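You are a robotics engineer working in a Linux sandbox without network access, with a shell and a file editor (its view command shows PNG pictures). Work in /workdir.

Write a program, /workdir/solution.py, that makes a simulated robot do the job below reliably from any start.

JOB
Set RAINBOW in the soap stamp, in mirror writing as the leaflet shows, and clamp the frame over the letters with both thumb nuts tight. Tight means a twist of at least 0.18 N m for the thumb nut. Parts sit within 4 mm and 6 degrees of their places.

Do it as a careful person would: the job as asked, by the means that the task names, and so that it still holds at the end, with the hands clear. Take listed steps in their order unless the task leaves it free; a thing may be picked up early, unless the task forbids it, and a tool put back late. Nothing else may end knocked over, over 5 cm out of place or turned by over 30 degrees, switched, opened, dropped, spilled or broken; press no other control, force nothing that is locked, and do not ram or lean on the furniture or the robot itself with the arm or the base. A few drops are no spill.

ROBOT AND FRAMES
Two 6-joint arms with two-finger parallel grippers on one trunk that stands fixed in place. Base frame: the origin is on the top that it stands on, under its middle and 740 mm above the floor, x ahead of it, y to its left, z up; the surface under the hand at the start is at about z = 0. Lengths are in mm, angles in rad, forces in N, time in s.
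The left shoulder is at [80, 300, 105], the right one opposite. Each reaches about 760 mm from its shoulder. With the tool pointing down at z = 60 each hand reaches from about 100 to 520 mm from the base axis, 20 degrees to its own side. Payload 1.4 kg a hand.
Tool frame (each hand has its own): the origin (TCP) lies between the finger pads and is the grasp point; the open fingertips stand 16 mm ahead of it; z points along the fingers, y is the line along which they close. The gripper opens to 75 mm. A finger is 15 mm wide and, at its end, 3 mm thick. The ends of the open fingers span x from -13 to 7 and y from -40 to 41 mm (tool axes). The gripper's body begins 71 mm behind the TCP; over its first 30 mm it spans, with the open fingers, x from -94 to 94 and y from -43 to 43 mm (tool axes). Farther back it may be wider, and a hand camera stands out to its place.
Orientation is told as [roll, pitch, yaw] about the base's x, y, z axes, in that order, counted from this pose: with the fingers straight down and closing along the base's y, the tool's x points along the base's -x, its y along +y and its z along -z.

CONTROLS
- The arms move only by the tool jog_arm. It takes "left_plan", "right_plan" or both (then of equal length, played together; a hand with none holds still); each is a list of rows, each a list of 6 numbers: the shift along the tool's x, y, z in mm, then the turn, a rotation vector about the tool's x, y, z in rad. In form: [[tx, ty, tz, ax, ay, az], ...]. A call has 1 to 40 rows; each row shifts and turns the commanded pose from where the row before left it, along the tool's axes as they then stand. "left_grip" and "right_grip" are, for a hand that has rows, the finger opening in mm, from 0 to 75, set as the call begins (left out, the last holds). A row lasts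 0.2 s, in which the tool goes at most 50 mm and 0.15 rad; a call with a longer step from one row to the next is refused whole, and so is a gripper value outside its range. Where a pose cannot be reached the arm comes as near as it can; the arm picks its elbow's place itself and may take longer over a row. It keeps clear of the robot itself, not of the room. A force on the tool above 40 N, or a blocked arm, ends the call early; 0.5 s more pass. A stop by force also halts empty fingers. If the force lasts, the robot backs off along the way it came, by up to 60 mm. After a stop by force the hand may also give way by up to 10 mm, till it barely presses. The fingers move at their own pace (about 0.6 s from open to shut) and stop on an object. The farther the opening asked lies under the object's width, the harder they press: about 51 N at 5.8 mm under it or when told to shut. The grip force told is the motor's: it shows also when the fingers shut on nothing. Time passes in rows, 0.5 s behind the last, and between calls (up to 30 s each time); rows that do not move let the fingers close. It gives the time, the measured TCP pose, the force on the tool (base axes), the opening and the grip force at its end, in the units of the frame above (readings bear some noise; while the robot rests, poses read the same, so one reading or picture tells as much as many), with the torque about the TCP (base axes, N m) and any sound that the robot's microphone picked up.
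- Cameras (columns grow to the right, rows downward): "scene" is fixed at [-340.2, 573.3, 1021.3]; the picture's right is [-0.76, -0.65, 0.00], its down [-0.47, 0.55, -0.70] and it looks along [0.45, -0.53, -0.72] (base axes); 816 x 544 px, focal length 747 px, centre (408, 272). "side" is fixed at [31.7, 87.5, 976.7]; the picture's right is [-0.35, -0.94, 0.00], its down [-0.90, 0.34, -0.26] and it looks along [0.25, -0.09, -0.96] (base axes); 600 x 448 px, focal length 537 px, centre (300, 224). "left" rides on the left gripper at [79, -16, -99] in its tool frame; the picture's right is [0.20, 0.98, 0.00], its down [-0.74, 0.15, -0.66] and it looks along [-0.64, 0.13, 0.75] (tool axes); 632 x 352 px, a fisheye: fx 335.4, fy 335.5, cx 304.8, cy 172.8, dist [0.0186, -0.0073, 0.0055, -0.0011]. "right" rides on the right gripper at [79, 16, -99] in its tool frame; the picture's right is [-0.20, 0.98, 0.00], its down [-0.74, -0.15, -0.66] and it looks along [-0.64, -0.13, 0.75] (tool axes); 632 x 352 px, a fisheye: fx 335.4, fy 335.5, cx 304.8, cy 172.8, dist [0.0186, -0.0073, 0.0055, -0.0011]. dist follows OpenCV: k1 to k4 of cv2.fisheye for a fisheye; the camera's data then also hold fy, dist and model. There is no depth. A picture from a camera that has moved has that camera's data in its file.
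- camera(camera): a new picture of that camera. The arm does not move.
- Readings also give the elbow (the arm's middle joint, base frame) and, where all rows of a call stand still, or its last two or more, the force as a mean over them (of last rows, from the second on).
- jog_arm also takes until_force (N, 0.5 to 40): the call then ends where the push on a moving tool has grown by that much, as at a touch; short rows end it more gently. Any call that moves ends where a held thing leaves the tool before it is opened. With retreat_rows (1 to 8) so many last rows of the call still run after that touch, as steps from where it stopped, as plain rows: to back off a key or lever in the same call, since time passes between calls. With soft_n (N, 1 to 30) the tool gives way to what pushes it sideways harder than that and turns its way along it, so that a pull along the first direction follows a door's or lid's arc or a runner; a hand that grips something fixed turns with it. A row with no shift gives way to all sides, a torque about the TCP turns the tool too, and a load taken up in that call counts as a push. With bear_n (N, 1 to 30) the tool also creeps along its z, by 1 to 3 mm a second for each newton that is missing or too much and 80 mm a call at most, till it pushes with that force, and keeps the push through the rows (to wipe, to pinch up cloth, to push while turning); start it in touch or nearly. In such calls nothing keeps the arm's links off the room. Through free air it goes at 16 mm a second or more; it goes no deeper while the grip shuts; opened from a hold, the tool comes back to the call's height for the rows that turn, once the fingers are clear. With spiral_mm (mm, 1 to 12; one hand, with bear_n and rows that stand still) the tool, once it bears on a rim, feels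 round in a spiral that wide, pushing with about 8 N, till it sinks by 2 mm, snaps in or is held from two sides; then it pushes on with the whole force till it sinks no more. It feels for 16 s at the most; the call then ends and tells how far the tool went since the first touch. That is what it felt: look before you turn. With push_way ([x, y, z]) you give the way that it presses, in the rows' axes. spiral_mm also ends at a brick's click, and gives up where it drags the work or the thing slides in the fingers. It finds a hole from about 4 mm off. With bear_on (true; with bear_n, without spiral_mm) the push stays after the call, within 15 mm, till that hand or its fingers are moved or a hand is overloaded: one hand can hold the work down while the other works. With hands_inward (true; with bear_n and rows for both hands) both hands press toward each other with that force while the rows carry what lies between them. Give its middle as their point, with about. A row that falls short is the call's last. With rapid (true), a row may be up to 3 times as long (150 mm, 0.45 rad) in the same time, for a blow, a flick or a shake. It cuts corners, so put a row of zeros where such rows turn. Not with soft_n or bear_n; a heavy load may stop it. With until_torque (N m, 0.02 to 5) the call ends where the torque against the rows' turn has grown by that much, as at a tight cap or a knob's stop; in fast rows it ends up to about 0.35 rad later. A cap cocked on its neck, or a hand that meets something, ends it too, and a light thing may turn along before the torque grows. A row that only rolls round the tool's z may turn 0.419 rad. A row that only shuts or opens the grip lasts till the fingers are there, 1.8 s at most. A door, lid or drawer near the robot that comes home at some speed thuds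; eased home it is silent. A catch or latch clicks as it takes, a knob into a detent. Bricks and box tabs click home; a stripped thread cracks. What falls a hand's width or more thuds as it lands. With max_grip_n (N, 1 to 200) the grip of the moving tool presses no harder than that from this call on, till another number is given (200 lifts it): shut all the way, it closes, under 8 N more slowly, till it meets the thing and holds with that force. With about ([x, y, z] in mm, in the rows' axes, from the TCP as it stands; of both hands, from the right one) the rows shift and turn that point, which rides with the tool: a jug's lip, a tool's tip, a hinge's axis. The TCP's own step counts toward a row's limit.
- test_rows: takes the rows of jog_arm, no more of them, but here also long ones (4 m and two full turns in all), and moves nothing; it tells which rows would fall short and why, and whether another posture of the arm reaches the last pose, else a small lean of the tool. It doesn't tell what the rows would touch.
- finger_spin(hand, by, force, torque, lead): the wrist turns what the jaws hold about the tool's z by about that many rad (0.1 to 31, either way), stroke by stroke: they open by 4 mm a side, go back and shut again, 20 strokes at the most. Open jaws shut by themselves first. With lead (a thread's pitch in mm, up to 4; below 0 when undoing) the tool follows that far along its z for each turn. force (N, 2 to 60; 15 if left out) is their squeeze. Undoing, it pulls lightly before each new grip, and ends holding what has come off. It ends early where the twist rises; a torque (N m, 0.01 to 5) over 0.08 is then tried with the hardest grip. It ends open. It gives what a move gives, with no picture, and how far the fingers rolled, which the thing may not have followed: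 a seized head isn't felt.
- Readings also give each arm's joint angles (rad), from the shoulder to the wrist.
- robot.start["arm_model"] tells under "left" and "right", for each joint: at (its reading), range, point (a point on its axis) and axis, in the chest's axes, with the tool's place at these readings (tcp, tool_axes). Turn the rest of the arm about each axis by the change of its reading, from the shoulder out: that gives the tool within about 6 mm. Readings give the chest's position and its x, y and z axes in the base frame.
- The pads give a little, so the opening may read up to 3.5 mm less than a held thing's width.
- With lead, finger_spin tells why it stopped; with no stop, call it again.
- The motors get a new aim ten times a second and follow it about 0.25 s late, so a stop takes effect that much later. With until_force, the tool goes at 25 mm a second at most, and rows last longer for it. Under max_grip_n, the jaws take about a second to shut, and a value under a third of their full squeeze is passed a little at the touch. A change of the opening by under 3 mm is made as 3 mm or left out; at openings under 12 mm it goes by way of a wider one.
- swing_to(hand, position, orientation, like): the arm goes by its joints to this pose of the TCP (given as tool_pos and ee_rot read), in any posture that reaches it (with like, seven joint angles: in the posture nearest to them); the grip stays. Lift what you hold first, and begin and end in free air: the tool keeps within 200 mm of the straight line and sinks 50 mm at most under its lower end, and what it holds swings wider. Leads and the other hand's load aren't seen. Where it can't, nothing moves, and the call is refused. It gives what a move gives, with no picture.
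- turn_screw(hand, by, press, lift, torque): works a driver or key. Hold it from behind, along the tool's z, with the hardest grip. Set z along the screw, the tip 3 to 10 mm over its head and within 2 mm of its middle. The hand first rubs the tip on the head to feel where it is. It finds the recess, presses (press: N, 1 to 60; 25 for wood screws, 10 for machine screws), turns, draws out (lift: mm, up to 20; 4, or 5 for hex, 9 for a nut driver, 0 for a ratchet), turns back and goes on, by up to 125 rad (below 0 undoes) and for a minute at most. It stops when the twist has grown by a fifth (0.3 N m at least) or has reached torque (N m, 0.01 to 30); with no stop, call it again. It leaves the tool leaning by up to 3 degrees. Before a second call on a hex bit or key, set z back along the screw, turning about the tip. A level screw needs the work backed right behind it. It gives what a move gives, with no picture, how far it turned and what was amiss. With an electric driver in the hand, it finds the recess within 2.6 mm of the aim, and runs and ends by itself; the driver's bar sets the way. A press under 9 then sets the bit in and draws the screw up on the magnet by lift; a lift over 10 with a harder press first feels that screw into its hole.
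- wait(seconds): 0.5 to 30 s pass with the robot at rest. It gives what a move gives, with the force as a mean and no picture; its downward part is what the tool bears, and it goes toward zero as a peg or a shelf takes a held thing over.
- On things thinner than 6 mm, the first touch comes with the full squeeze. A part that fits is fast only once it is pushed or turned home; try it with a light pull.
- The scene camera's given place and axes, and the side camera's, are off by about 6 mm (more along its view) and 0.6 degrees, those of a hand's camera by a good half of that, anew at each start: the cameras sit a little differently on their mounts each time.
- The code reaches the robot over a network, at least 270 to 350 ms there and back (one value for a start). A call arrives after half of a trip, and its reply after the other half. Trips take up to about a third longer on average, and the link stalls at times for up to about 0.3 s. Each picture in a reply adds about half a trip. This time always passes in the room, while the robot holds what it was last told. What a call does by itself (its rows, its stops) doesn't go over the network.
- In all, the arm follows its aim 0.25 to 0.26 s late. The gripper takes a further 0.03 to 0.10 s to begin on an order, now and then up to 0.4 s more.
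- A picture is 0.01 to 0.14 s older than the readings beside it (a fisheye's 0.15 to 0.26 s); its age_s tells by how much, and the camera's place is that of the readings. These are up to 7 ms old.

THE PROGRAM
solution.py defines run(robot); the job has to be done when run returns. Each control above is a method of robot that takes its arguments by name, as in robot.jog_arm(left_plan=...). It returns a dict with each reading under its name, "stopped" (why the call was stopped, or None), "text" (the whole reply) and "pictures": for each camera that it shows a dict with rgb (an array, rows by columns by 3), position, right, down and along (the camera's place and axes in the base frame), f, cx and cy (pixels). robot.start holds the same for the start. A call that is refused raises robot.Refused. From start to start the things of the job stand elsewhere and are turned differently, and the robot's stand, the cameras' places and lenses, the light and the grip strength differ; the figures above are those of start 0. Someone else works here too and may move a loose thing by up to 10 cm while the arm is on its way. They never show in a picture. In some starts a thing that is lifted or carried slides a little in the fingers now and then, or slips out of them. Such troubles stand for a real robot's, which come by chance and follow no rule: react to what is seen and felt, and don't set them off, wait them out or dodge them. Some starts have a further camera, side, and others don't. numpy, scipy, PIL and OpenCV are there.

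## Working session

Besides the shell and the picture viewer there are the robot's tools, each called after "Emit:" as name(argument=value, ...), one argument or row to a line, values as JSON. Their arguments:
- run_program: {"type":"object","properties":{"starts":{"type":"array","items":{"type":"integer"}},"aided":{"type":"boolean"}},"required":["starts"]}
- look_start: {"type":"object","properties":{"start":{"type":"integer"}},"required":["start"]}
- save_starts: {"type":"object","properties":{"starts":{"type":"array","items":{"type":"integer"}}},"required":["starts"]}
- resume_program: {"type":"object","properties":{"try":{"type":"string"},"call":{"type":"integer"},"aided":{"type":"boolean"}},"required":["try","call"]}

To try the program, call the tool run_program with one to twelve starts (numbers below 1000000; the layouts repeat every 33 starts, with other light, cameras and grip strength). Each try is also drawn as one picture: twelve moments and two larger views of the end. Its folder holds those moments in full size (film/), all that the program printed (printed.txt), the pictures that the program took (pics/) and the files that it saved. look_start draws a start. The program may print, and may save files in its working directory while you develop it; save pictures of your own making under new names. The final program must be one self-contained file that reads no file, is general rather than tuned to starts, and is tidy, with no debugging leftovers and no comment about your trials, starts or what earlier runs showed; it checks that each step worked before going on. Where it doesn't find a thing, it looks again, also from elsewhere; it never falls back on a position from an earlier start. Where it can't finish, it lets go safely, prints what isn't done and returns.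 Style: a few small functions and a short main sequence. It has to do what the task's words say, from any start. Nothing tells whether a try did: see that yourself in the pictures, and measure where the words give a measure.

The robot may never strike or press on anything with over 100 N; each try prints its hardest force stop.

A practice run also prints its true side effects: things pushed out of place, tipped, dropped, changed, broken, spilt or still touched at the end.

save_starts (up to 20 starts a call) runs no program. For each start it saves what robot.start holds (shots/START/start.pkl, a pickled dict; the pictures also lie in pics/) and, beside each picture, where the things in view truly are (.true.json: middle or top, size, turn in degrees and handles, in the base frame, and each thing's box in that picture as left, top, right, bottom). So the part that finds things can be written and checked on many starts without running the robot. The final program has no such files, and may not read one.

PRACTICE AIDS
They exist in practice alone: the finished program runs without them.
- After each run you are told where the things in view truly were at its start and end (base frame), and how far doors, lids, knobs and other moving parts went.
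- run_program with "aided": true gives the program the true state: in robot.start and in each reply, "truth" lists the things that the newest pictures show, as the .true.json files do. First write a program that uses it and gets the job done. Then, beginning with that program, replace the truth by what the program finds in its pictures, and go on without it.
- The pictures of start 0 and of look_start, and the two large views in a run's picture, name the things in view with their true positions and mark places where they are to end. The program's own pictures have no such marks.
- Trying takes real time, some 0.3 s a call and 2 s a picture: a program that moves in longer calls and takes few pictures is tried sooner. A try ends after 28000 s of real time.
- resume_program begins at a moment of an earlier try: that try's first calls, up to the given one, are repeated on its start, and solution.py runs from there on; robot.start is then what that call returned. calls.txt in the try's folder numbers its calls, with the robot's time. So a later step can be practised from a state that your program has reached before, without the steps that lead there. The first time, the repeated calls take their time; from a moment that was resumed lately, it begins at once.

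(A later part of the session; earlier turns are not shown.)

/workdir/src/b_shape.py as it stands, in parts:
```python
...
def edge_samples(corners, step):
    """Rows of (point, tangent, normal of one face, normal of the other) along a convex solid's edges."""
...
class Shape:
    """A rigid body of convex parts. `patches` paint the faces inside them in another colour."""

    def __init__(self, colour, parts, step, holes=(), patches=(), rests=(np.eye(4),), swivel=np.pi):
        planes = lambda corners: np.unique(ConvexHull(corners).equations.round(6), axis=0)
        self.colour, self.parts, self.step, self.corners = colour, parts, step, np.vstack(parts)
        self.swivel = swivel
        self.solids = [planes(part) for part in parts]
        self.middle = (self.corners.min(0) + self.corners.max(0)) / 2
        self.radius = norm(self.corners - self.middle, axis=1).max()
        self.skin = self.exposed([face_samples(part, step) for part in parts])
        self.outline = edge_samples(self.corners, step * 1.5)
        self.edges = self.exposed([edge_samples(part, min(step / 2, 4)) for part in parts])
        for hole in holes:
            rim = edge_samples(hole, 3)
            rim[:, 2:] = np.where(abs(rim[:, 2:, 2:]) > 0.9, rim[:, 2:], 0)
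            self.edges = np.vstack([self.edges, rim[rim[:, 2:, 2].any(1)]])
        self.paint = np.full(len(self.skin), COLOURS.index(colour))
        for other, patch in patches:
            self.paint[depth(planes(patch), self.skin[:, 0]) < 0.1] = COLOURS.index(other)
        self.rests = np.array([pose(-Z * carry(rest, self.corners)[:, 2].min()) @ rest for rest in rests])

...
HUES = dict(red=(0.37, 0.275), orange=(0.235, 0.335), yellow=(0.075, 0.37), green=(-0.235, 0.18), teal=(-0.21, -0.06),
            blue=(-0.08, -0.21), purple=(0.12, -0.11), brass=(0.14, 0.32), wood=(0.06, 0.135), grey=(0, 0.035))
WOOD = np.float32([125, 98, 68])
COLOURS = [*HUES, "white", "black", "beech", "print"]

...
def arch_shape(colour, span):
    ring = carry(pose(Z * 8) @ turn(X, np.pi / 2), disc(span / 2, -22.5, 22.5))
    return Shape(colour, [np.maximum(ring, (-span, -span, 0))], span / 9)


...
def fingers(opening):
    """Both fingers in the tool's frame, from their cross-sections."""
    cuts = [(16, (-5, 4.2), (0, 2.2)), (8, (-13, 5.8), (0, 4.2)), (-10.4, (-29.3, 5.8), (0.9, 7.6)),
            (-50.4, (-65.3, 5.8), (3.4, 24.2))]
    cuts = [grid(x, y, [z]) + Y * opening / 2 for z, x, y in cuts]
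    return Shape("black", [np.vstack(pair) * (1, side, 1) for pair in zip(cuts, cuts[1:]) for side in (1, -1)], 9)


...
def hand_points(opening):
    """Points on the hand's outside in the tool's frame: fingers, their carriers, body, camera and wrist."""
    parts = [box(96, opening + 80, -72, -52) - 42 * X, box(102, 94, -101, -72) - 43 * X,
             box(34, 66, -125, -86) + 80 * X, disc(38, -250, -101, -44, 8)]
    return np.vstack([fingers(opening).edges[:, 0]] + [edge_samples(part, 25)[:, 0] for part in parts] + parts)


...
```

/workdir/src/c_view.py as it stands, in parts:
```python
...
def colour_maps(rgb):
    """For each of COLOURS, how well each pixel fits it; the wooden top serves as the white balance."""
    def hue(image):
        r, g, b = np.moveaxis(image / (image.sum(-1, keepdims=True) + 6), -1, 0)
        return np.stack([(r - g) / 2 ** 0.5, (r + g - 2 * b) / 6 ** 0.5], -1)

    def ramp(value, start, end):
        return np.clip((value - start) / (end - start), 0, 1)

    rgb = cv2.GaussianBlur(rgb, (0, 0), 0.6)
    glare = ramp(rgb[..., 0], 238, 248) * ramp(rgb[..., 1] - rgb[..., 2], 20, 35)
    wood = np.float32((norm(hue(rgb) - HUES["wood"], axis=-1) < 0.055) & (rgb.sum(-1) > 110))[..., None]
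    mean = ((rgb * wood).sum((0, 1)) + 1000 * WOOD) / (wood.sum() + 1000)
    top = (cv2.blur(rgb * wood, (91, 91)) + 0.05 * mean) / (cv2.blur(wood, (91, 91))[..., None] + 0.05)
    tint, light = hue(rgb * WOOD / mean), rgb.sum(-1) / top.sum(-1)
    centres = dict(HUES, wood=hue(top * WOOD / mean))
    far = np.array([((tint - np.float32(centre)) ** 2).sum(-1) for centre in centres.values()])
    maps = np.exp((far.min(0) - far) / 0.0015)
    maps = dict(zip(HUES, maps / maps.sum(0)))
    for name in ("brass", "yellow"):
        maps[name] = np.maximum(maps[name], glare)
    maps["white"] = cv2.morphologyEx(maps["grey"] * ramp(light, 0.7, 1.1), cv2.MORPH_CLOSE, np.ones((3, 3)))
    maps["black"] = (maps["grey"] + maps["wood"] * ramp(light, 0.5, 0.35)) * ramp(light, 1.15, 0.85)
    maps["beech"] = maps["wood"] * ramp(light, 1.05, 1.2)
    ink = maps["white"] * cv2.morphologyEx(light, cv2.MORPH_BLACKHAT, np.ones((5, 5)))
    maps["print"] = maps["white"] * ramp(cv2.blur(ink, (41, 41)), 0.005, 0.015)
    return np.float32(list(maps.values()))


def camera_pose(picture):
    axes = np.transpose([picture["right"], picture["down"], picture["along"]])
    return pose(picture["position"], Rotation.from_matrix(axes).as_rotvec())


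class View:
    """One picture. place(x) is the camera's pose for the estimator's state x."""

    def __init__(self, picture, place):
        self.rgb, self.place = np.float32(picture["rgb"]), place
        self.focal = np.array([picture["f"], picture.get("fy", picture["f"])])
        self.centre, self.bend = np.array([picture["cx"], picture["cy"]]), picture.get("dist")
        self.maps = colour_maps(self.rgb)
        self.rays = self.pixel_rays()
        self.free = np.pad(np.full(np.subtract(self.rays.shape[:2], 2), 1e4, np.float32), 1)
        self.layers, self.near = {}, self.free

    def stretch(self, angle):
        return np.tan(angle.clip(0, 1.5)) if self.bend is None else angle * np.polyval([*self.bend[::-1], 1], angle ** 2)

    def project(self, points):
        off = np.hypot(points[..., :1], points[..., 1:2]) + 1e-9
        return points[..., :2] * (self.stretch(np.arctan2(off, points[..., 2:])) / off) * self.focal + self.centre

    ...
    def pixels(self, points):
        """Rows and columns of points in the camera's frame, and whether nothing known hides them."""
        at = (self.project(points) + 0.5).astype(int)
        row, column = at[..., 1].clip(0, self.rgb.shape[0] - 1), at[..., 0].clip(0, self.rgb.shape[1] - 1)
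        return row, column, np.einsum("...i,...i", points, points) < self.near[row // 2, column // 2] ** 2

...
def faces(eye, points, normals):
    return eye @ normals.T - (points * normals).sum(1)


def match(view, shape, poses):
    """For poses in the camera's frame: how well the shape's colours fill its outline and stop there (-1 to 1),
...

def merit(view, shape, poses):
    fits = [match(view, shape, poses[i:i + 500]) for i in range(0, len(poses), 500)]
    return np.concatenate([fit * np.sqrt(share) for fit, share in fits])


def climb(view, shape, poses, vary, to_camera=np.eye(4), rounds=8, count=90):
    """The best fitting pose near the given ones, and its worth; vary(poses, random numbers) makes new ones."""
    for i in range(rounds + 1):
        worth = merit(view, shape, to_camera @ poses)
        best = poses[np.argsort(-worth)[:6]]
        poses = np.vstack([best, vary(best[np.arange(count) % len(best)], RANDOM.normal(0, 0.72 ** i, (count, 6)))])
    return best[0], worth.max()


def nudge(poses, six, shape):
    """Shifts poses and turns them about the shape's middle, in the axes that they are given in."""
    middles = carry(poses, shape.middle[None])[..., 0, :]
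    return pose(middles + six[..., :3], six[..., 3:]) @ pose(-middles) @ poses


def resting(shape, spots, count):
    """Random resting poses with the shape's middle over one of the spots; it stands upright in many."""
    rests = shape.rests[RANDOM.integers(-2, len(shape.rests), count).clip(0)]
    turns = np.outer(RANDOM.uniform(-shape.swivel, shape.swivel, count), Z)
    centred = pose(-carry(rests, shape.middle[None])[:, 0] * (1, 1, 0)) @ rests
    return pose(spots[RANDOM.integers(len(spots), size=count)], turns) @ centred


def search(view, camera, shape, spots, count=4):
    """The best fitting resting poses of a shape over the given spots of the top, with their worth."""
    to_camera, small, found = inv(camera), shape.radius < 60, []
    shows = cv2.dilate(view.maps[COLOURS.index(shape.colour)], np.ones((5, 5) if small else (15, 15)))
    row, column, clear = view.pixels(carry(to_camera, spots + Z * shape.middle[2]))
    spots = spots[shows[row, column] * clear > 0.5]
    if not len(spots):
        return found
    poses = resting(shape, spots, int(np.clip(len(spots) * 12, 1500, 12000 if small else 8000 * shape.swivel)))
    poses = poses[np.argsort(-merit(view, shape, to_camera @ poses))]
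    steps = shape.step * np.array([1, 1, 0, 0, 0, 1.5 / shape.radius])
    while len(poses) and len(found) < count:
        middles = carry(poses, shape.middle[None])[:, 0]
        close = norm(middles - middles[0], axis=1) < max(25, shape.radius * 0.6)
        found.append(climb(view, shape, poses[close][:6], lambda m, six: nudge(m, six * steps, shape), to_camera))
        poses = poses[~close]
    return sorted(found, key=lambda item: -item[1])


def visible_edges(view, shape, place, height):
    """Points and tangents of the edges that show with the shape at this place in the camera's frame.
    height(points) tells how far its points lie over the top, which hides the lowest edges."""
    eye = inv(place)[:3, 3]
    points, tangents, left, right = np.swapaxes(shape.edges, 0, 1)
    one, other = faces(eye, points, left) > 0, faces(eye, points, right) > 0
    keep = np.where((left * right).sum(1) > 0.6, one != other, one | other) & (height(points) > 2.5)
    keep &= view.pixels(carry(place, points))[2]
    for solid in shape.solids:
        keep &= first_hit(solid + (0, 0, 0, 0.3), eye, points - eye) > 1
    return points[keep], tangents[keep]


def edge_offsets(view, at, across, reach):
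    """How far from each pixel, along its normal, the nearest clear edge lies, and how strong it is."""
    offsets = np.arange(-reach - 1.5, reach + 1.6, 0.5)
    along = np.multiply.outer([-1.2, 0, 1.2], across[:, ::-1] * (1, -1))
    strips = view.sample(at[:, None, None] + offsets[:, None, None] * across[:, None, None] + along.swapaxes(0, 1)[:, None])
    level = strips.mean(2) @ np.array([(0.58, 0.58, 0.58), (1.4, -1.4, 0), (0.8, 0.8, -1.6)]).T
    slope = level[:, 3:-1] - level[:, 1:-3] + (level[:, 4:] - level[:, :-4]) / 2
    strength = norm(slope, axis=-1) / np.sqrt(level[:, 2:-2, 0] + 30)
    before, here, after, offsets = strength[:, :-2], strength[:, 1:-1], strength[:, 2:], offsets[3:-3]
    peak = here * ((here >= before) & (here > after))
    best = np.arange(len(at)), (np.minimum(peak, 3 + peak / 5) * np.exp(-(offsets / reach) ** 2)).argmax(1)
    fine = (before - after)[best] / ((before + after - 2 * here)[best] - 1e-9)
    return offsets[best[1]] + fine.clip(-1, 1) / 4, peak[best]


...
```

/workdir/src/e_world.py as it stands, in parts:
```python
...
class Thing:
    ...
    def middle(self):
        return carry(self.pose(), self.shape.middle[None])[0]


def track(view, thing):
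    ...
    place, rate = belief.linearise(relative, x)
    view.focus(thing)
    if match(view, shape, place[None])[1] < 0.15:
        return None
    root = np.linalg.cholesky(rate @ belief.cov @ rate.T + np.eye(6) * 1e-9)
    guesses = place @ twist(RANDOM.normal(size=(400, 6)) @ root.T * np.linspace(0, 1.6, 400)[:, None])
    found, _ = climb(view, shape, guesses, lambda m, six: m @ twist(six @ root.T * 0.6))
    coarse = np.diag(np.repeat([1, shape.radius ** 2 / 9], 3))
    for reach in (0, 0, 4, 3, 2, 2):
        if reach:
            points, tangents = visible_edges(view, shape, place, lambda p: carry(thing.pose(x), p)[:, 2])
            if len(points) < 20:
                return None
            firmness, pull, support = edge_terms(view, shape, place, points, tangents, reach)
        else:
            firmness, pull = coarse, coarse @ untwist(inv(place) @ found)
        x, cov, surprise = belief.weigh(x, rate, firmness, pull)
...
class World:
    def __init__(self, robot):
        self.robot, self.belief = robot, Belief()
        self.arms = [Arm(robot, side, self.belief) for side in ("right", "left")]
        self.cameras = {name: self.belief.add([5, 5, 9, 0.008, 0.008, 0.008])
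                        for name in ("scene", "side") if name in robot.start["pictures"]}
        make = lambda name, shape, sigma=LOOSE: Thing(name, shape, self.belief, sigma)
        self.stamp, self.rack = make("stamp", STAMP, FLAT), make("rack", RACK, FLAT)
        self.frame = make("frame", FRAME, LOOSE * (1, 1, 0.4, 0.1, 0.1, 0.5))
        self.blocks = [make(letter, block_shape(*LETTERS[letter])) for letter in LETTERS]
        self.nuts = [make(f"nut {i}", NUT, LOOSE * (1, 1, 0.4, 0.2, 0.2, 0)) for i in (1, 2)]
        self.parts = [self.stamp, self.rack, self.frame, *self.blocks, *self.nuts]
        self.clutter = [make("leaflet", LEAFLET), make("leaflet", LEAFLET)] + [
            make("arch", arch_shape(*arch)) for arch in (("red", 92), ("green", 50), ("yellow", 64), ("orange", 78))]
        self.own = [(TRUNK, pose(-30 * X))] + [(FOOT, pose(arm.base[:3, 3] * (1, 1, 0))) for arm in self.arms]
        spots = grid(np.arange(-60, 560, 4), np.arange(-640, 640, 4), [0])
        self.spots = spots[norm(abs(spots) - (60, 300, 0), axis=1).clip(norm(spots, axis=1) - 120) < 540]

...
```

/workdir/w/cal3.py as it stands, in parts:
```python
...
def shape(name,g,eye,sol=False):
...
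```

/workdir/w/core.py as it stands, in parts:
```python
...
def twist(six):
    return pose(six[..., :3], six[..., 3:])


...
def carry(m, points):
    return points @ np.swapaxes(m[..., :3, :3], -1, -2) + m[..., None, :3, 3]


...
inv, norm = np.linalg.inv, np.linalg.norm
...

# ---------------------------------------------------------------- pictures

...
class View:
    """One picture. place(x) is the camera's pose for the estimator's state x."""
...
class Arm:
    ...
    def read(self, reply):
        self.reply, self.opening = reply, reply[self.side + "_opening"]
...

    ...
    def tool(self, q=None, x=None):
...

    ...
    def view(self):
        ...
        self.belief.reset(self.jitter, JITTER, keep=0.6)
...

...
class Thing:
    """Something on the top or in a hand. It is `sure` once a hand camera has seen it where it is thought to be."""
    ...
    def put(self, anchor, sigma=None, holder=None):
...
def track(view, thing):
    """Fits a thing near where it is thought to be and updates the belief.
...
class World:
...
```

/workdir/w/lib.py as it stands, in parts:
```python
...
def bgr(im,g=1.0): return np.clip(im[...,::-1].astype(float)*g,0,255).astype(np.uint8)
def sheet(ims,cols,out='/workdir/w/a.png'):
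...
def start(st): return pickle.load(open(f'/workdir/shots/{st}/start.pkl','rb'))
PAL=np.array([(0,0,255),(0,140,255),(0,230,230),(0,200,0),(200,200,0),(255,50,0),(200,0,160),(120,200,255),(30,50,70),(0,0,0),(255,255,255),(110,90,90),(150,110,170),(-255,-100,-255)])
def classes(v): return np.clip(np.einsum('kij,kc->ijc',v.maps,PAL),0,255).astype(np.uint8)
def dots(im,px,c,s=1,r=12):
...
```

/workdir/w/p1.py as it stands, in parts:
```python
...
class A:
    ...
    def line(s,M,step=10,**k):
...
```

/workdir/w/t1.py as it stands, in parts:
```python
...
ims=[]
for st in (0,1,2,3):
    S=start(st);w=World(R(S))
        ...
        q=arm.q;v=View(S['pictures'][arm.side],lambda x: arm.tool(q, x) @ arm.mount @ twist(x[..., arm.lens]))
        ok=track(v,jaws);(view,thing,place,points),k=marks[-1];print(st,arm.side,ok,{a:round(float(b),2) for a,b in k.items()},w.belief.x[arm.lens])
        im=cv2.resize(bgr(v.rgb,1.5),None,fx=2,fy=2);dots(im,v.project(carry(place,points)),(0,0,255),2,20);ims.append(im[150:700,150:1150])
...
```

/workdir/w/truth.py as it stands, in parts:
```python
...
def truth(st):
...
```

View /workdir/w/a.png

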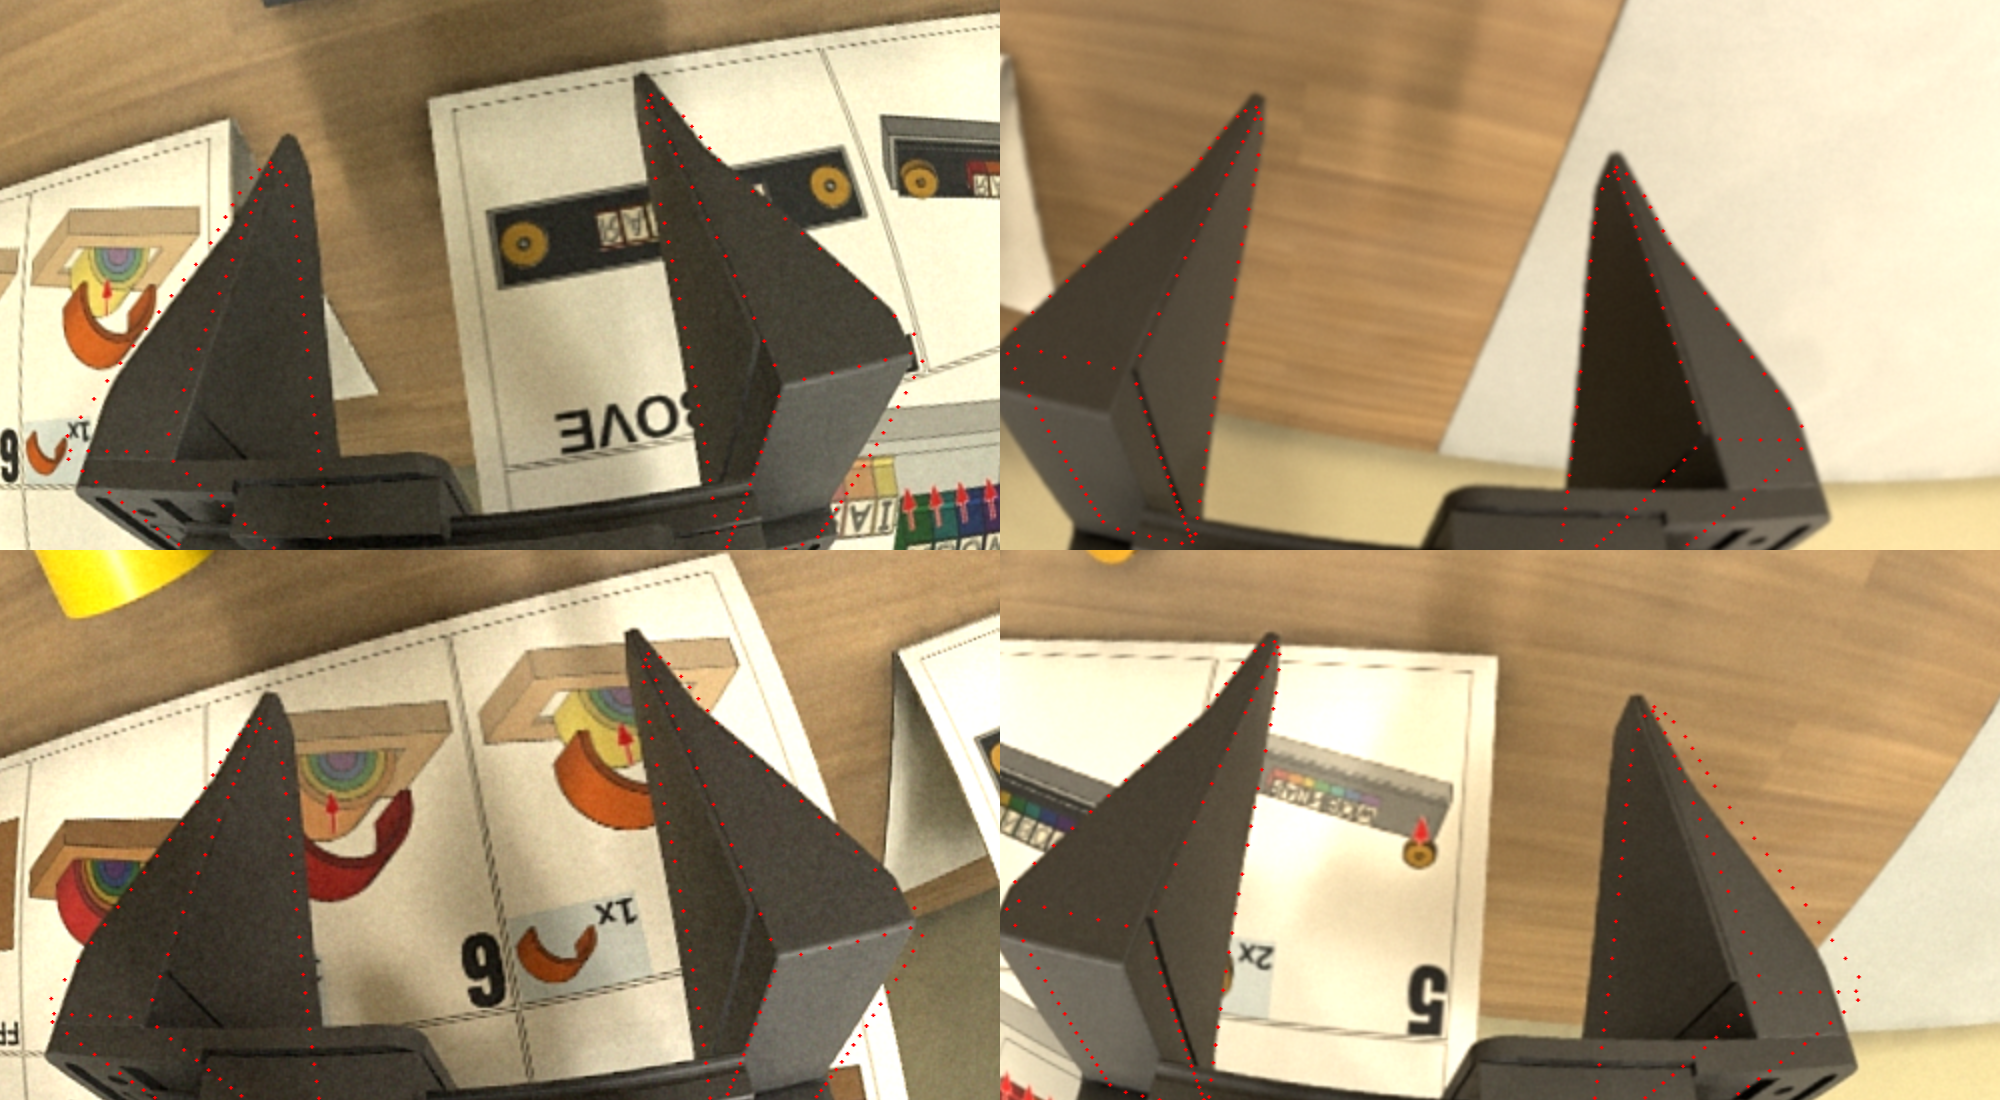

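```bash
cd /workdir/w; python - <<'E'
from truth import *
for st in (0,1,2,5,10,14,20,27):
    t=truth(st);c=np.array(t['soap stamp body']['centre'])
    print(st,c[:2],[(n[:14],(np.array(v['centre'])-c*[1,1,0]).round().astype(int).tolist(),v['yaw']) for n,v in t.items() if 'letter block' not in n and 'nut' not in n and 'frame' not in n and 'stamp body' not in n and 'rack' not in n])
print({n:v['size'] for n,v in truth(10).items()})
import collections
P=np.array([v['centre'] for st in range(33) for n,v in truth(st).items() if 'letter block' in n or 'nut' in n or 'frame' in n])
import cv2
im=np.full((600,1300,3),255,np.uint8)
for st in range(33):
  for n,v in truth(st).items():
    c=(0,0,255) if 'letter block' in n else (0,160,200) if 'nut' in n else (0,0,0) if 'frame' in n else None
    if c: cv2.circle(im,(int(650-v['centre'][1]),int(540-v['centre'][0])),3,c,-1)
for y in (-300,0,300): cv2.circle(im,(650-y,540-(60 if y else 0)),48,(255,0,0),1)
for x in range(0,501,100): cv2.line(im,(0,540-x),(1300,540-x),(200,200,200),1)
for y in range(-600,601,100): cv2.line(im,(650-y,0),(650-y,600),(200,200,200),1)
cv2.imwrite('a.png',im)
E
```

```text
0 [ 217. -140.] [('red soap arch', [81, -302, 27], -86.0), ('stamp leaflet', [335, 34, 133], -93.0), ('green soap arc', [-4, -318, 17], -94.0), ('yellow soap ar', [138, -460, 20], -93.0)]
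1 [217.  60.] [('red soap arch', [81, -302, 27], -86.0), ('yellow soap ar', [138, -460, 20], -93.0), ('rainbow leafle', [312, -460, 133], -90.0), ('green soap arc', [-4, -318, 17], -94.0), ('rainbow mould', [23, -460, 20], -90.0), ('stamp leaflet', [352, 51, 133], -84.0)]
2 [167. -40.] [('red soap arch', [81, -302, 27], -86.0), ('stamp leaflet', [341, 14, 133], -92.0), ('green soap arc', [-4, -318, 17], -94.0), ('rainbow leafle', [312, -460, 133], -90.0)]
5 [217.  60.] [('red soap arch', [81, -302, 27], -86.0), ('yellow soap ar', [138, -460, 20], -93.0), ('rainbow leafle', [312, -460, 133], -90.0), ('green soap arc', [-4, -318, 17], -94.0), ('rainbow mould', [23, -460, 20], -90.0), ('stamp leaflet', [358, 23, 133], -91.0)]
10 [217. -40.] [('red soap arch', [81, -302, 27], -86.0), ('green soap arc', [-4, -318, 17], -94.0), ('yellow soap ar', [138, -460, 20], -93.0), ('rainbow leafle', [312, -460, 133], -90.0), ('rainbow mould', [23, -460, 20], -90.0)]
14 [217. -40.] [('red soap arch', [81, -302, 27], -86.0), ('green soap arc', [-4, -318, 17], -94.0), ('yellow soap ar', [138, -460, 20], -93.0), ('rainbow leafle', [312, -460, 133], -90.0), ('rainbow mould', [23, -460, 20], -90.0)]
20 [ 217. -140.] [('red soap arch', [81, -302, 27], -86.0), ('green soap arc', [-4, -318, 17], -94.0), ('stamp leaflet', [353, 76, 133], -95.0), ('yellow soap ar', [138, -460, 20], -93.0)]
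27 [217.  60.] [('red soap arch', [81, -302, 27], -86.0), ('yellow soap ar', [138, -460, 20], -93.0), ('rainbow leafle', [312, -460, 133], -90.0), ('green soap arc', [-4, -318, 17], -94.0), ('stamp leaflet', [326, 56, 133], -91.0), ('rainbow mould', [23, -460, 20], -90.0)]
{'red letter block': [13.0, 28.0, 29.0], 'orange letter block': [14.0, 28.0, 29.0], 'yellow letter block': [10.0, 28.0, 29.0], 'green letter block': [14.0, 28.0, 29.0], 'teal letter block': [13.0, 28.0, 29.0], 'blue letter block': [14.0, 28.0, 29.0], 'purple letter block': [17.0, 28.0, 29.0], 'clamp frame': [204.0, 40.0, 8.0], 'thumb nut 8': [26.0, 25.0, 12.0], 'thumb nut 257': [26.0, 25.0, 12.0], 'red soap arch': [92.0, 45.0, 54.0], 'green soap arch': [50.0, 45.0, 33.0], 'yellow soap arch': [64.0, 45.0, 40.0], 'rainbow leaflet': [420.0, 193.0, 265.0], 'rainbow mould': [140.0, 92.0, 39.0], 'letter rack': [216.0, 44.0, 12.0], 'soap stamp body': [210, 44, 40]}
```

View /workdir/w/a.png

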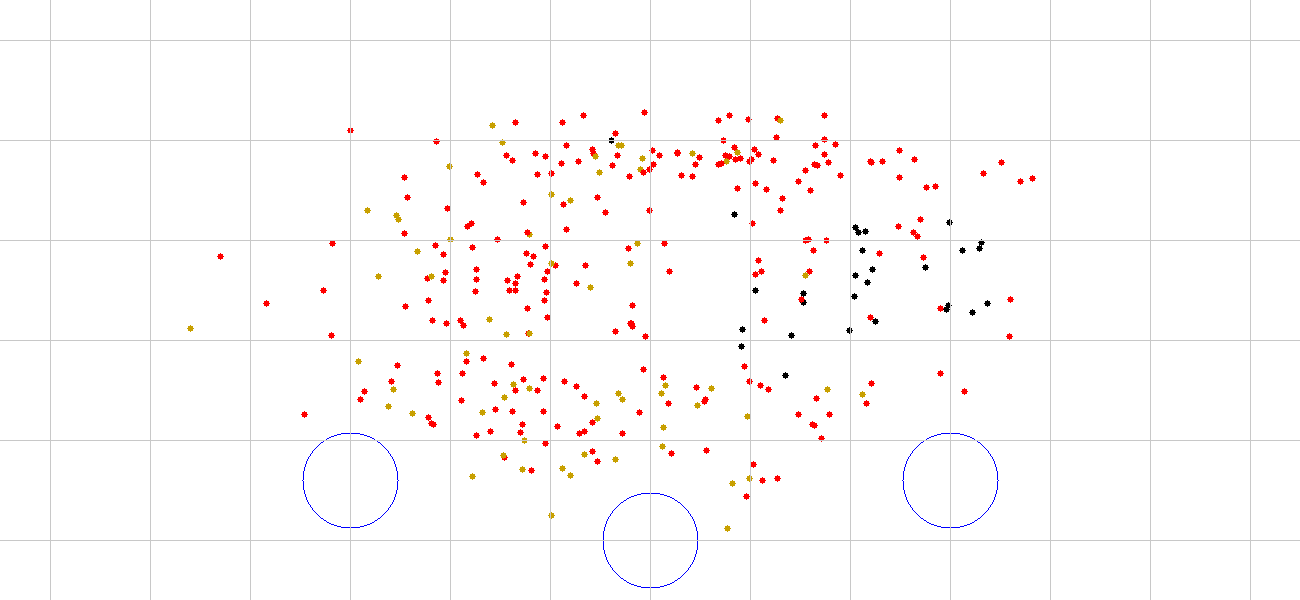

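```bash
cd /workdir; cp -r src w/src_old1; python - <<'E'
import re
s=open('src/b_shape.py').read()
s=s.replace(''', rests=(np.eye(4),), swivel=np.pi):''',''', rests=(np.eye(4),)):''').replace("        self.swivel = swivel\n","")
s=s.replace('COLOURS = [*HUES, "white", "black", "beech", "print"]','COLOURS = [*HUES, "white", "black", "beech"]')
s=re.sub(r'def arch_shape.*?\n\n\n','',s,flags=re.S,count=1)
s=s.replace('''    return Shape("black", [np.vstack(pair) * (1, side, 1) for pair in zip(cuts, cuts[1:]) for side in (1, -1)], 9)''',
'''    shape = Shape("black", [np.vstack(pair) * (1, side, 1) for pair in zip(cuts, cuts[1:]) for side in (1, -1)], 6)
    shape.edges = shape.edges[shape.edges[:, 0, 2] > -42]
    return shape''')
s=s.replace('''    return np.vstack([fingers(opening).edges[:, 0]] + [edge_samples(part, 25)[:, 0] for part in parts] + parts)''',
'''    return np.vstack([edge_samples(part, step)[:, 0] for step, group in ((6, fingers(opening).parts), (25, parts))
                      for part in group] + fingers(opening).parts + parts)''')
s=re.sub(r'LEAFLET = .*\n','',s);s=re.sub(r'MOULD = .*\n','',s)
open('src/b_shape.py','w').write(s)

s=open('src/c_view.py').read()
s=s.replace('''    ink = maps["white"] * cv2.morphologyEx(light, cv2.MORPH_BLACKHAT, np.ones((5, 5)))
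    maps["print"] = maps["white"] * ramp(cv2.blur(ink, (41, 41)), 0.005, 0.015)
    return np.float32(list(maps.values()))
''','''    return np.float32(list(maps.values()))


CONTRASTS = np.float32([(0.58, 0.58, 0.58), (1.4, -1.4, 0), (0.8, 0.8, -1.6)]).T


def line_maps(rgb):
    """For each of eight directions, how near each pixel is to a clear edge that runs that way (0 to 1)."""
    level = cv2.GaussianBlur(rgb, (0, 0), 0.9) @ CONTRASTS
    down, right = np.gradient(level, axis=(0, 1)) / np.sqrt(level[..., :1].clip(0) + 30)
    doubled = ((down - 1j * right) ** 2).sum(-1)
    strength, maps = np.minimum(np.sqrt(abs(doubled)) * 1.2, 1) ** 2, []
    for angle in np.arange(8) * np.pi / 4:
        near = np.float32(strength * np.exp(3 * np.cos(np.angle(doubled) - angle) - 3))
        for _ in range(8):
            near = np.maximum(near, 0.75 * cv2.dilate(near, None))
        maps.append(cv2.GaussianBlur(near, (0, 0), 1))
    return np.array(maps)
''')
s=s.replace('''        self.centre, self.bend = np.array([picture["cx"], picture["cy"]]), picture.get("dist")
        self.maps = colour_maps(self.rgb)
''','''        self.centre, self.bend = np.array([picture["cx"], picture["cy"]]), picture["dist"]
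        self.maps, self.lines = colour_maps(self.rgb), line_maps(self.rgb)
''').replace('''np.array([picture["f"], picture.get("fy", picture["f"])])''','''np.array([picture["f"], picture["fy"]])''')
s=s.replace('''        return np.tan(angle.clip(0, 1.5)) if self.bend is None else angle * np.polyval([*self.bend[::-1], 1], angle ** 2)''','''        return angle * np.polyval([*self.bend[::-1], 1], angle ** 2)''')
s=s.replace('''"""One picture. place(x)''','''"""A fisheye picture. place(x)''')
s=s.replace('''def merit(view, shape, poses):
    fits = [match(view, shape, poses[i:i + 500]) for i in range(0, len(poses), 500)]
    return np.concatenate([fit * np.sqrt(share) for fit, share in fits])
''','''def showing(edges, eye):
    """Which edges face the eye; blunt ones show only as part of the outline."""
    points, _, left, right = np.swapaxes(edges, 0, 1)
    one, other = faces(eye, points, left) > 0, faces(eye, points, right) > 0
    return np.where((left * right).sum(1) > 0.6, one != other, one | other)


def merit(view, shape, poses):
    """How well both the colours and the edges of a shape fit at these poses in the camera's frame."""
    fit, share = match(view, shape, poses)
    edges = shape.edges[::1 + len(shape.edges) // 160]
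    points = carry(poses, edges[:, 0])
    way = view.project(carry(poses, edges[:, 0] + edges[:, 1])) - view.project(points)
    slant = np.round(np.arctan2(way[..., 1], way[..., 0]) * 8 / np.pi).astype(int) % 8
    row, column, clear = view.pixels(points)
    shown = clear * showing(edges, inv(poses)[:, :3, 3])
    return (fit + (shown * view.lines[slant, row, column]).sum(1) / (shown.sum(1) + 5)) * share ** 0.25 / 2
''')
s=s.replace("to_camera=np.eye(4), rounds=8, count=90):","to_camera=np.eye(4), rounds=11, count=90):").replace("0.72 ** i","0.76 ** i")
s=s.replace("RANDOM.uniform(-shape.swivel, shape.swivel, count)","RANDOM.uniform(-np.pi, np.pi, count)")
a=s.index('def search');b=s.index('def visible_edges')
s=s[:a]+'''def search(view, camera, shape, spots):
    """The best fitting resting poses of a shape over the given spots of the top, with their worth."""
    to_camera, found = inv(camera), []
    shows = cv2.blur(view.maps[COLOURS.index(shape.colour)], (int(shape.step * 3),) * 2) > 0.4
    shows &= cv2.blur(view.maps[COLOURS.index("wood")], (int(shape.radius + 60),) * 2) > 0.15
    row, column, clear = view.pixels(carry(to_camera, spots + Z * shape.middle[2]))
    spots = spots[shows[row, column] & clear]
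    if len(spots) < 3:
        return found
    poses = resting(shape, spots, 500 * int(np.clip(len(spots) / 20, 3, 12)))
    fit, share = np.hstack([match(view, shape, to_camera @ some) for some in np.split(poses, len(poses) // 500)])
    worth = fit * np.sqrt(share)
    poses = poses[np.argsort(-worth)][:(worth > 0.25).sum()]
    steps = shape.step * np.array([1, 1, 0, 0, 0, 1.5 / shape.radius])
    while len(poses) and len(found) < 3:
        middles = carry(poses, shape.middle[None])[:, 0]
        close = norm(middles - middles[0], axis=1) < max(25, shape.radius * 0.6)
        found.append(climb(view, shape, poses[close][:200], lambda m, six: nudge(m, six * steps, shape), to_camera))
        poses = poses[~close]
    return sorted(found, key=lambda item: -item[1])


'''+s[b:]
s=s.replace('''    points, tangents, left, right = np.swapaxes(shape.edges, 0, 1)
    one, other = faces(eye, points, left) > 0, faces(eye, points, right) > 0
    keep = np.where((left * right).sum(1) > 0.6, one != other, one | other) & (height(points) > 2.5)
    keep &= view.pixels(carry(place, points))[2]
''','''    points, tangents = shape.edges[:, 0], shape.edges[:, 1]
    keep = showing(shape.edges, eye) & (height(points) > 2.5) & view.pixels(carry(place, points))[2]
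''')
s=s.replace("level = strips.mean(2) @ np.array([(0.58, 0.58, 0.58), (1.4, -1.4, 0), (0.8, 0.8, -1.6)]).T","level = strips.mean(2) @ CONTRASTS")
open('src/c_view.py','w').write(s)
s=open('src/e_world.py').read()
s=s.replace("for reach in (0, 0, 4, 3, 2, 2):","for reach in (0, 0, 3.5, 3, 2, 2):")
a=s.index('        self.cameras =');b=s.index('        make =');s=s[:a]+s[b:]
a=s.index('        self.clutter =');b=s.index('        self.own =');s=s[:a]+s[b:]
open('src/e_world.py','w').write(s)
E
cd w; sed -i 's/for st in (0,1,2,3):/for st in range(40):/; s/;print(st,arm.side,ok,/;(ok and k["support"]>.5 and st>1) or print(st,arm.side,ok,/' t1.py; sed -i 's/,(-255,-100,-255)//' lib.py;  OMP_NUM_THREADS=1 python t1.py
```

```text
0 right False {'fit': 0.33, 'share': 1.0, 'support': 0.68, 'surprise': 3.8} [0. 0. 0. 0. 0. 0.]
0 left True {'fit': 0.49, 'share': 0.96, 'support': 0.91, 'surprise': 10.01} [ 5.2  -4.38 -3.06  0.    0.    0.  ]
1 right False {'fit': 0.37, 'share': 0.98, 'support': 0.74, 'surprise': 1.77} [0. 0. 0. 0. 0. 0.]
1 left False {'fit': 0.37, 'share': 0.97, 'support': 0.91, 'surprise': 2.07} [0. 0. 0. 0. 0. 0.]
2 right False {'fit': 0.35, 'share': 1.0, 'support': 0.62, 'surprise': 3.02} [0. 0. 0. 0. 0. 0.]
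2 left False {'fit': 0.32, 'share': 0.97, 'support': 0.9, 'surprise': 1.44} [0. 0. 0. 0. 0. 0.]
3 right True {'fit': 0.48, 'share': 0.98, 'support': 0.48, 'surprise': 2.42} [ 1.62 -0.22  4.23 -0.    0.   -0.  ]
3 left False {'fit': 0.29, 'share': 1.0, 'support': 0.88, 'surprise': 5.21} [0. 0. 0. 0. 0. 0.]
5 right False {'fit': 0.39, 'share': 0.99, 'support': 0.67, 'surprise': 5.68} [0. 0. 0. 0. 0. 0.]
5 left False {'fit': 0.37, 'share': 1.0, 'support': 0.86, 'surprise': 3.4} [0. 0. 0. 0. 0. 0.]
7 right False {'fit': 0.17, 'share': 0.95, 'support': 0.77, 'surprise': 4.29} [0. 0. 0. 0. 0. 0.]
7 left False {'fit': 0.32, 'share': 1.0, 'support': 0.8, 'surprise': 4.21} [0. 0. 0. 0. 0. 0.]
8 right True {'fit': 0.53, 'share': 0.95, 'support': 0.5, 'surprise': 3.32} [-1.36 -0.48  6.88 -0.    0.   -0.  ]
9 right False {'fit': 0.18, 'share': 0.95, 'support': 0.38, 'surprise': 18.75} [0. 0. 0. 0. 0. 0.]
9 left False {'fit': 0.34, 'share': 0.99, 'support': 0.83, 'surprise': 15.31} [0. 0. 0. 0. 0. 0.]
10 right False {'fit': 0.44, 'share': 1.0, 'support': 0.62, 'surprise': 2.34} [0. 0. 0. 0. 0. 0.]
10 left False {'fit': 0.4, 'share': 1.0, 'support': 0.91, 'surprise': 4.54} [0. 0. 0. 0. 0. 0.]
11 right False {'fit': 0.42, 'share': 1.0, 'support': 0.72, 'surprise': 2.65} [0. 0. 0. 0. 0. 0.]
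12 right False {'fit': 0.4, 'share': 1.0, 'support': 0.66, 'surprise': 4.5} [0. 0. 0. 0. 0. 0.]
12 left False {'fit': 0.43, 'share': 0.98, 'support': 0.85, 'surprise': 3.3} [0. 0. 0. 0. 0. 0.]
13 right False {'fit': 0.42, 'share': 0.94, 'support': 0.42, 'surprise': 8.0} [0. 0. 0. 0. 0. 0.]
14 right False {'fit': 0.44, 'share': 0.96, 'support': 0.67, 'surprise': 9.14} [0. 0. 0. 0. 0. 0.]
14 left False {'fit': 0.38, 'share': 0.99, 'support': 0.26, 'surprise': 5.02} [0. 0. 0. 0. 0. 0.]
15 right False {'fit': 0.36, 'share': 0.97, 'support': 0.41, 'surprise': 5.37} [0. 0. 0. 0. 0. 0.]
16 right True {'fit': 0.58, 'share': 0.94, 'support': 0.48, 'surprise': 18.35} [ 2.32 -4.88  6.47 -0.    0.   -0.01]
16 left False {'fit': 0.44, 'share': 0.99, 'support': 0.9, 'surprise': 2.24} [0. 0. 0. 0. 0. 0.]
17 right False {'fit': 0.39, 'share': 0.98, 'support': 0.59, 'surprise': 2.04} [0. 0. 0. 0. 0. 0.]
17 left False {'fit': 0.45, 'share': 0.99, 'support': 0.87, 'surprise': 3.42} [0. 0. 0. 0. 0. 0.]
18 left False {'fit': 0.39, 'share': 0.99, 'support': 0.89, 'surprise': 2.47} [-0. -0. -0. -0. -0. -0.]
19 right True {'fit': 0.46, 'share': 0.93, 'support': 0.46, 'surprise': 7.9} [-0.01 -4.01  8.52 -0.    0.    0.  ]
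19 left False {'fit': 0.32, 'share': 0.97, 'support': 0.79, 'surprise': 10.74} [0. 0. 0. 0. 0. 0.]
20 right False {'fit': 0.31, 'share': 0.98, 'support': 0.75, 'surprise': 5.4} [0. 0. 0. 0. 0. 0.]
21 right False {'fit': 0.42, 'share': 0.96, 'support': 0.64, 'surprise': 5.29} [0. 0. 0. 0. 0. 0.]
21 left False {'fit': 0.39, 'share': 0.98, 'support': 0.86, 'surprise': 1.74} [0. 0. 0. 0. 0. 0.]
22 right False {'fit': 0.36, 'share': 0.94, 'support': 0.64, 'surprise': 7.48} [0. 0. 0. 0. 0. 0.]
22 left False {'fit': 0.44, 'share': 0.99, 'support': 0.91, 'surprise': 4.72} [0. 0. 0. 0. 0. 0.]
23 right False {'fit': 0.48, 'share': 0.96, 'support': 0.21, 'surprise': 9.72} [0. 0. 0. 0. 0. 0.]
23 left False {'fit': 0.39, 'share': 0.99, 'support': 0.89, 'surprise': 1.3} [0. 0. 0. 0. 0. 0.]
24 right False {'fit': 0.44, 'share': 0.95, 'support': 0.56, 'surprise': 16.47} [0. 0. 0. 0. 0. 0.]
24 left False {'fit': 0.32, 'share': 1.0, 'support': 0.7, 'surprise': 5.56} [0. 0. 0. 0. 0. 0.]
25 right False {'fit': 0.35, 'share': 0.99, 'support': 0.68, 'surprise': 1.57} [0. 0. 0. 0. 0. 0.]
25 left False {'fit': 0.38, 'share': 0.96, 'support': 0.91, 'surprise': 4.09} [0. 0. 0. 0. 0. 0.]
26 right False {'fit': 0.42, 'share': 1.0, 'support': 0.44, 'surprise': 2.44} [0. 0. 0. 0. 0. 0.]
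26 left False {'fit': 0.25, 'share': 0.99, 'support': 0.91, 'surprise': 3.04} [0. 0. 0. 0. 0. 0.]
28 right False {'fit': 0.31, 'share': 0.99, 'support': 0.74, 'surprise': 2.68} [0. 0. 0. 0. 0. 0.]
29 right False {'fit': 0.68, 'share': 0.92, 'support': 0.2, 'surprise': 17.14} [0. 0. 0. 0. 0. 0.]
30 right True {'fit': 0.45, 'share': 0.98, 'support': 0.38, 'surprise': 1.7} [-1.98 -1.17  1.63 -0.   -0.    0.  ]
30 left False {'fit': 0.44, 'share': 1.0, 'support': 0.9, 'surprise': 7.3} [-0. -0. -0. -0. -0. -0.]
32 left False {'fit': 0.3, 'share': 0.97, 'support': 0.87, 'surprise': 1.93} [0. 0. 0. 0. 0. 0.]
34 right False {'fit': 0.25, 'share': 0.98, 'support': 0.49, 'surprise': 6.35} [0. 0. 0. 0. 0. 0.]
35 right False {'fit': 0.43, 'share': 0.96, 'support': 0.65, 'surprise': 5.85} [0. 0. 0. 0. 0. 0.]
36 right False {'fit': 0.16, 'share': 0.98, 'support': 0.69, 'surprise': 4.9} [0. 0. 0. 0. 0. 0.]
36 left False {'fit': 0.34, 'share': 0.98, 'support': 0.83, 'surprise': 10.1} [0. 0. 0. 0. 0. 0.]
37 right False {'fit': 0.29, 'share': 0.99, 'support': 0.63, 'surprise': 0.91} [0. 0. 0. 0. 0. 0.]
38 right False {'fit': 0.43, 'share': 0.96, 'support': 0.65, 'surprise': 1.7} [0. 0. 0. 0. 0. 0.]
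38 left False {'fit': 0.42, 'share': 0.98, 'support': 0.87, 'surprise': 1.33} [0. 0. 0. 0. 0. 0.]
39 right True {'fit': 0.49, 'share': 0.94, 'support': 0.39, 'surprise': 6.99} [ 2.66 -3.28  7.7   0.   -0.    0.  ]
39 left False {'fit': 0.42, 'share': 0.99, 'support': 0.9, 'surprise': 5.46} [0. 0. 0. 0. 0. 0.]
```

```bash
cd /workdir; python - <<'E'
s=open('src/b_shape.py').read()
s=s.replace("shape.edges = shape.edges[shape.edges[:, 0, 2] > -42]","shape.outline = shape.edges = shape.edges[shape.edges[:, 0, 2] > -42]")
open('src/b_shape.py','w').write(s)
E
cd w; cat > t1.py <<'E'
from lib import *
import core
class R:
    def __init__(s,S): s.start=S
marks=[]
def note(kind,*a,**k):
    if kind=='track': marks.append((a,k))
core.note=note
ims=[];S_=[]
for st in range(40):
    S=start(st);w=World(R(S))
    for arm in w.arms:
        jaws = Thing("fingers", fingers(75), w.belief)
        jaws.put(np.eye(4), np.full(6, 0.1) * (1, 1, 1, 0.005, 0.005, 0.005), arm)
        q=arm.q;v=View(S['pictures'][arm.side],lambda x: arm.tool(q, x) @ arm.mount @ twist(x[..., arm.lens]))
        ok=track(v,jaws);(view,thing,place,points),k=marks[-1];S_.append([k[a] for a in k])
        if not ok or k['support']<.5:
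          print(st,arm.side,ok,{a:round(float(b),2) for a,b in k.items()},w.belief.x[arm.lens])
          im=bgr(v.rgb,1.5);dots(im,v.project(carry(place,points)),(0,0,255),1,12);ims+=[im[60:,60:580],classes(v)[60:,60:580]]
print(np.percentile(S_,[0,10,50,90,100],axis=0))
if ims: sheet(ims[:9+3],4)
E
OMP_NUM_THREADS=1 python t1.py
```

```text
7 right False {'fit': 0.29, 'share': 0.95, 'support': 0.76, 'surprise': 4.23} [0. 0. 0. 0. 0. 0.]
9 right False {'fit': 0.24, 'share': 1.0, 'support': 0.69, 'surprise': 11.61} [0. 0. 0. 0. 0. 0.]
36 right False {'fit': 0.2, 'share': 0.99, 'support': 0.59, 'surprise': 10.92} [0. 0. 0. 0. 0. 0.]
37 right False {'fit': 0.3, 'share': 0.99, 'support': 0.64, 'surprise': 0.92} [0. 0. 0. 0. 0. 0.]
[[ 0.2   0.95  0.51  0.92]
 [ 0.64  0.96  0.64  1.59]
 [ 0.78  0.98  0.79  3.43]
 [ 0.89  1.    0.91  8.73]
 [ 0.96  1.    0.93 15.01]]
```

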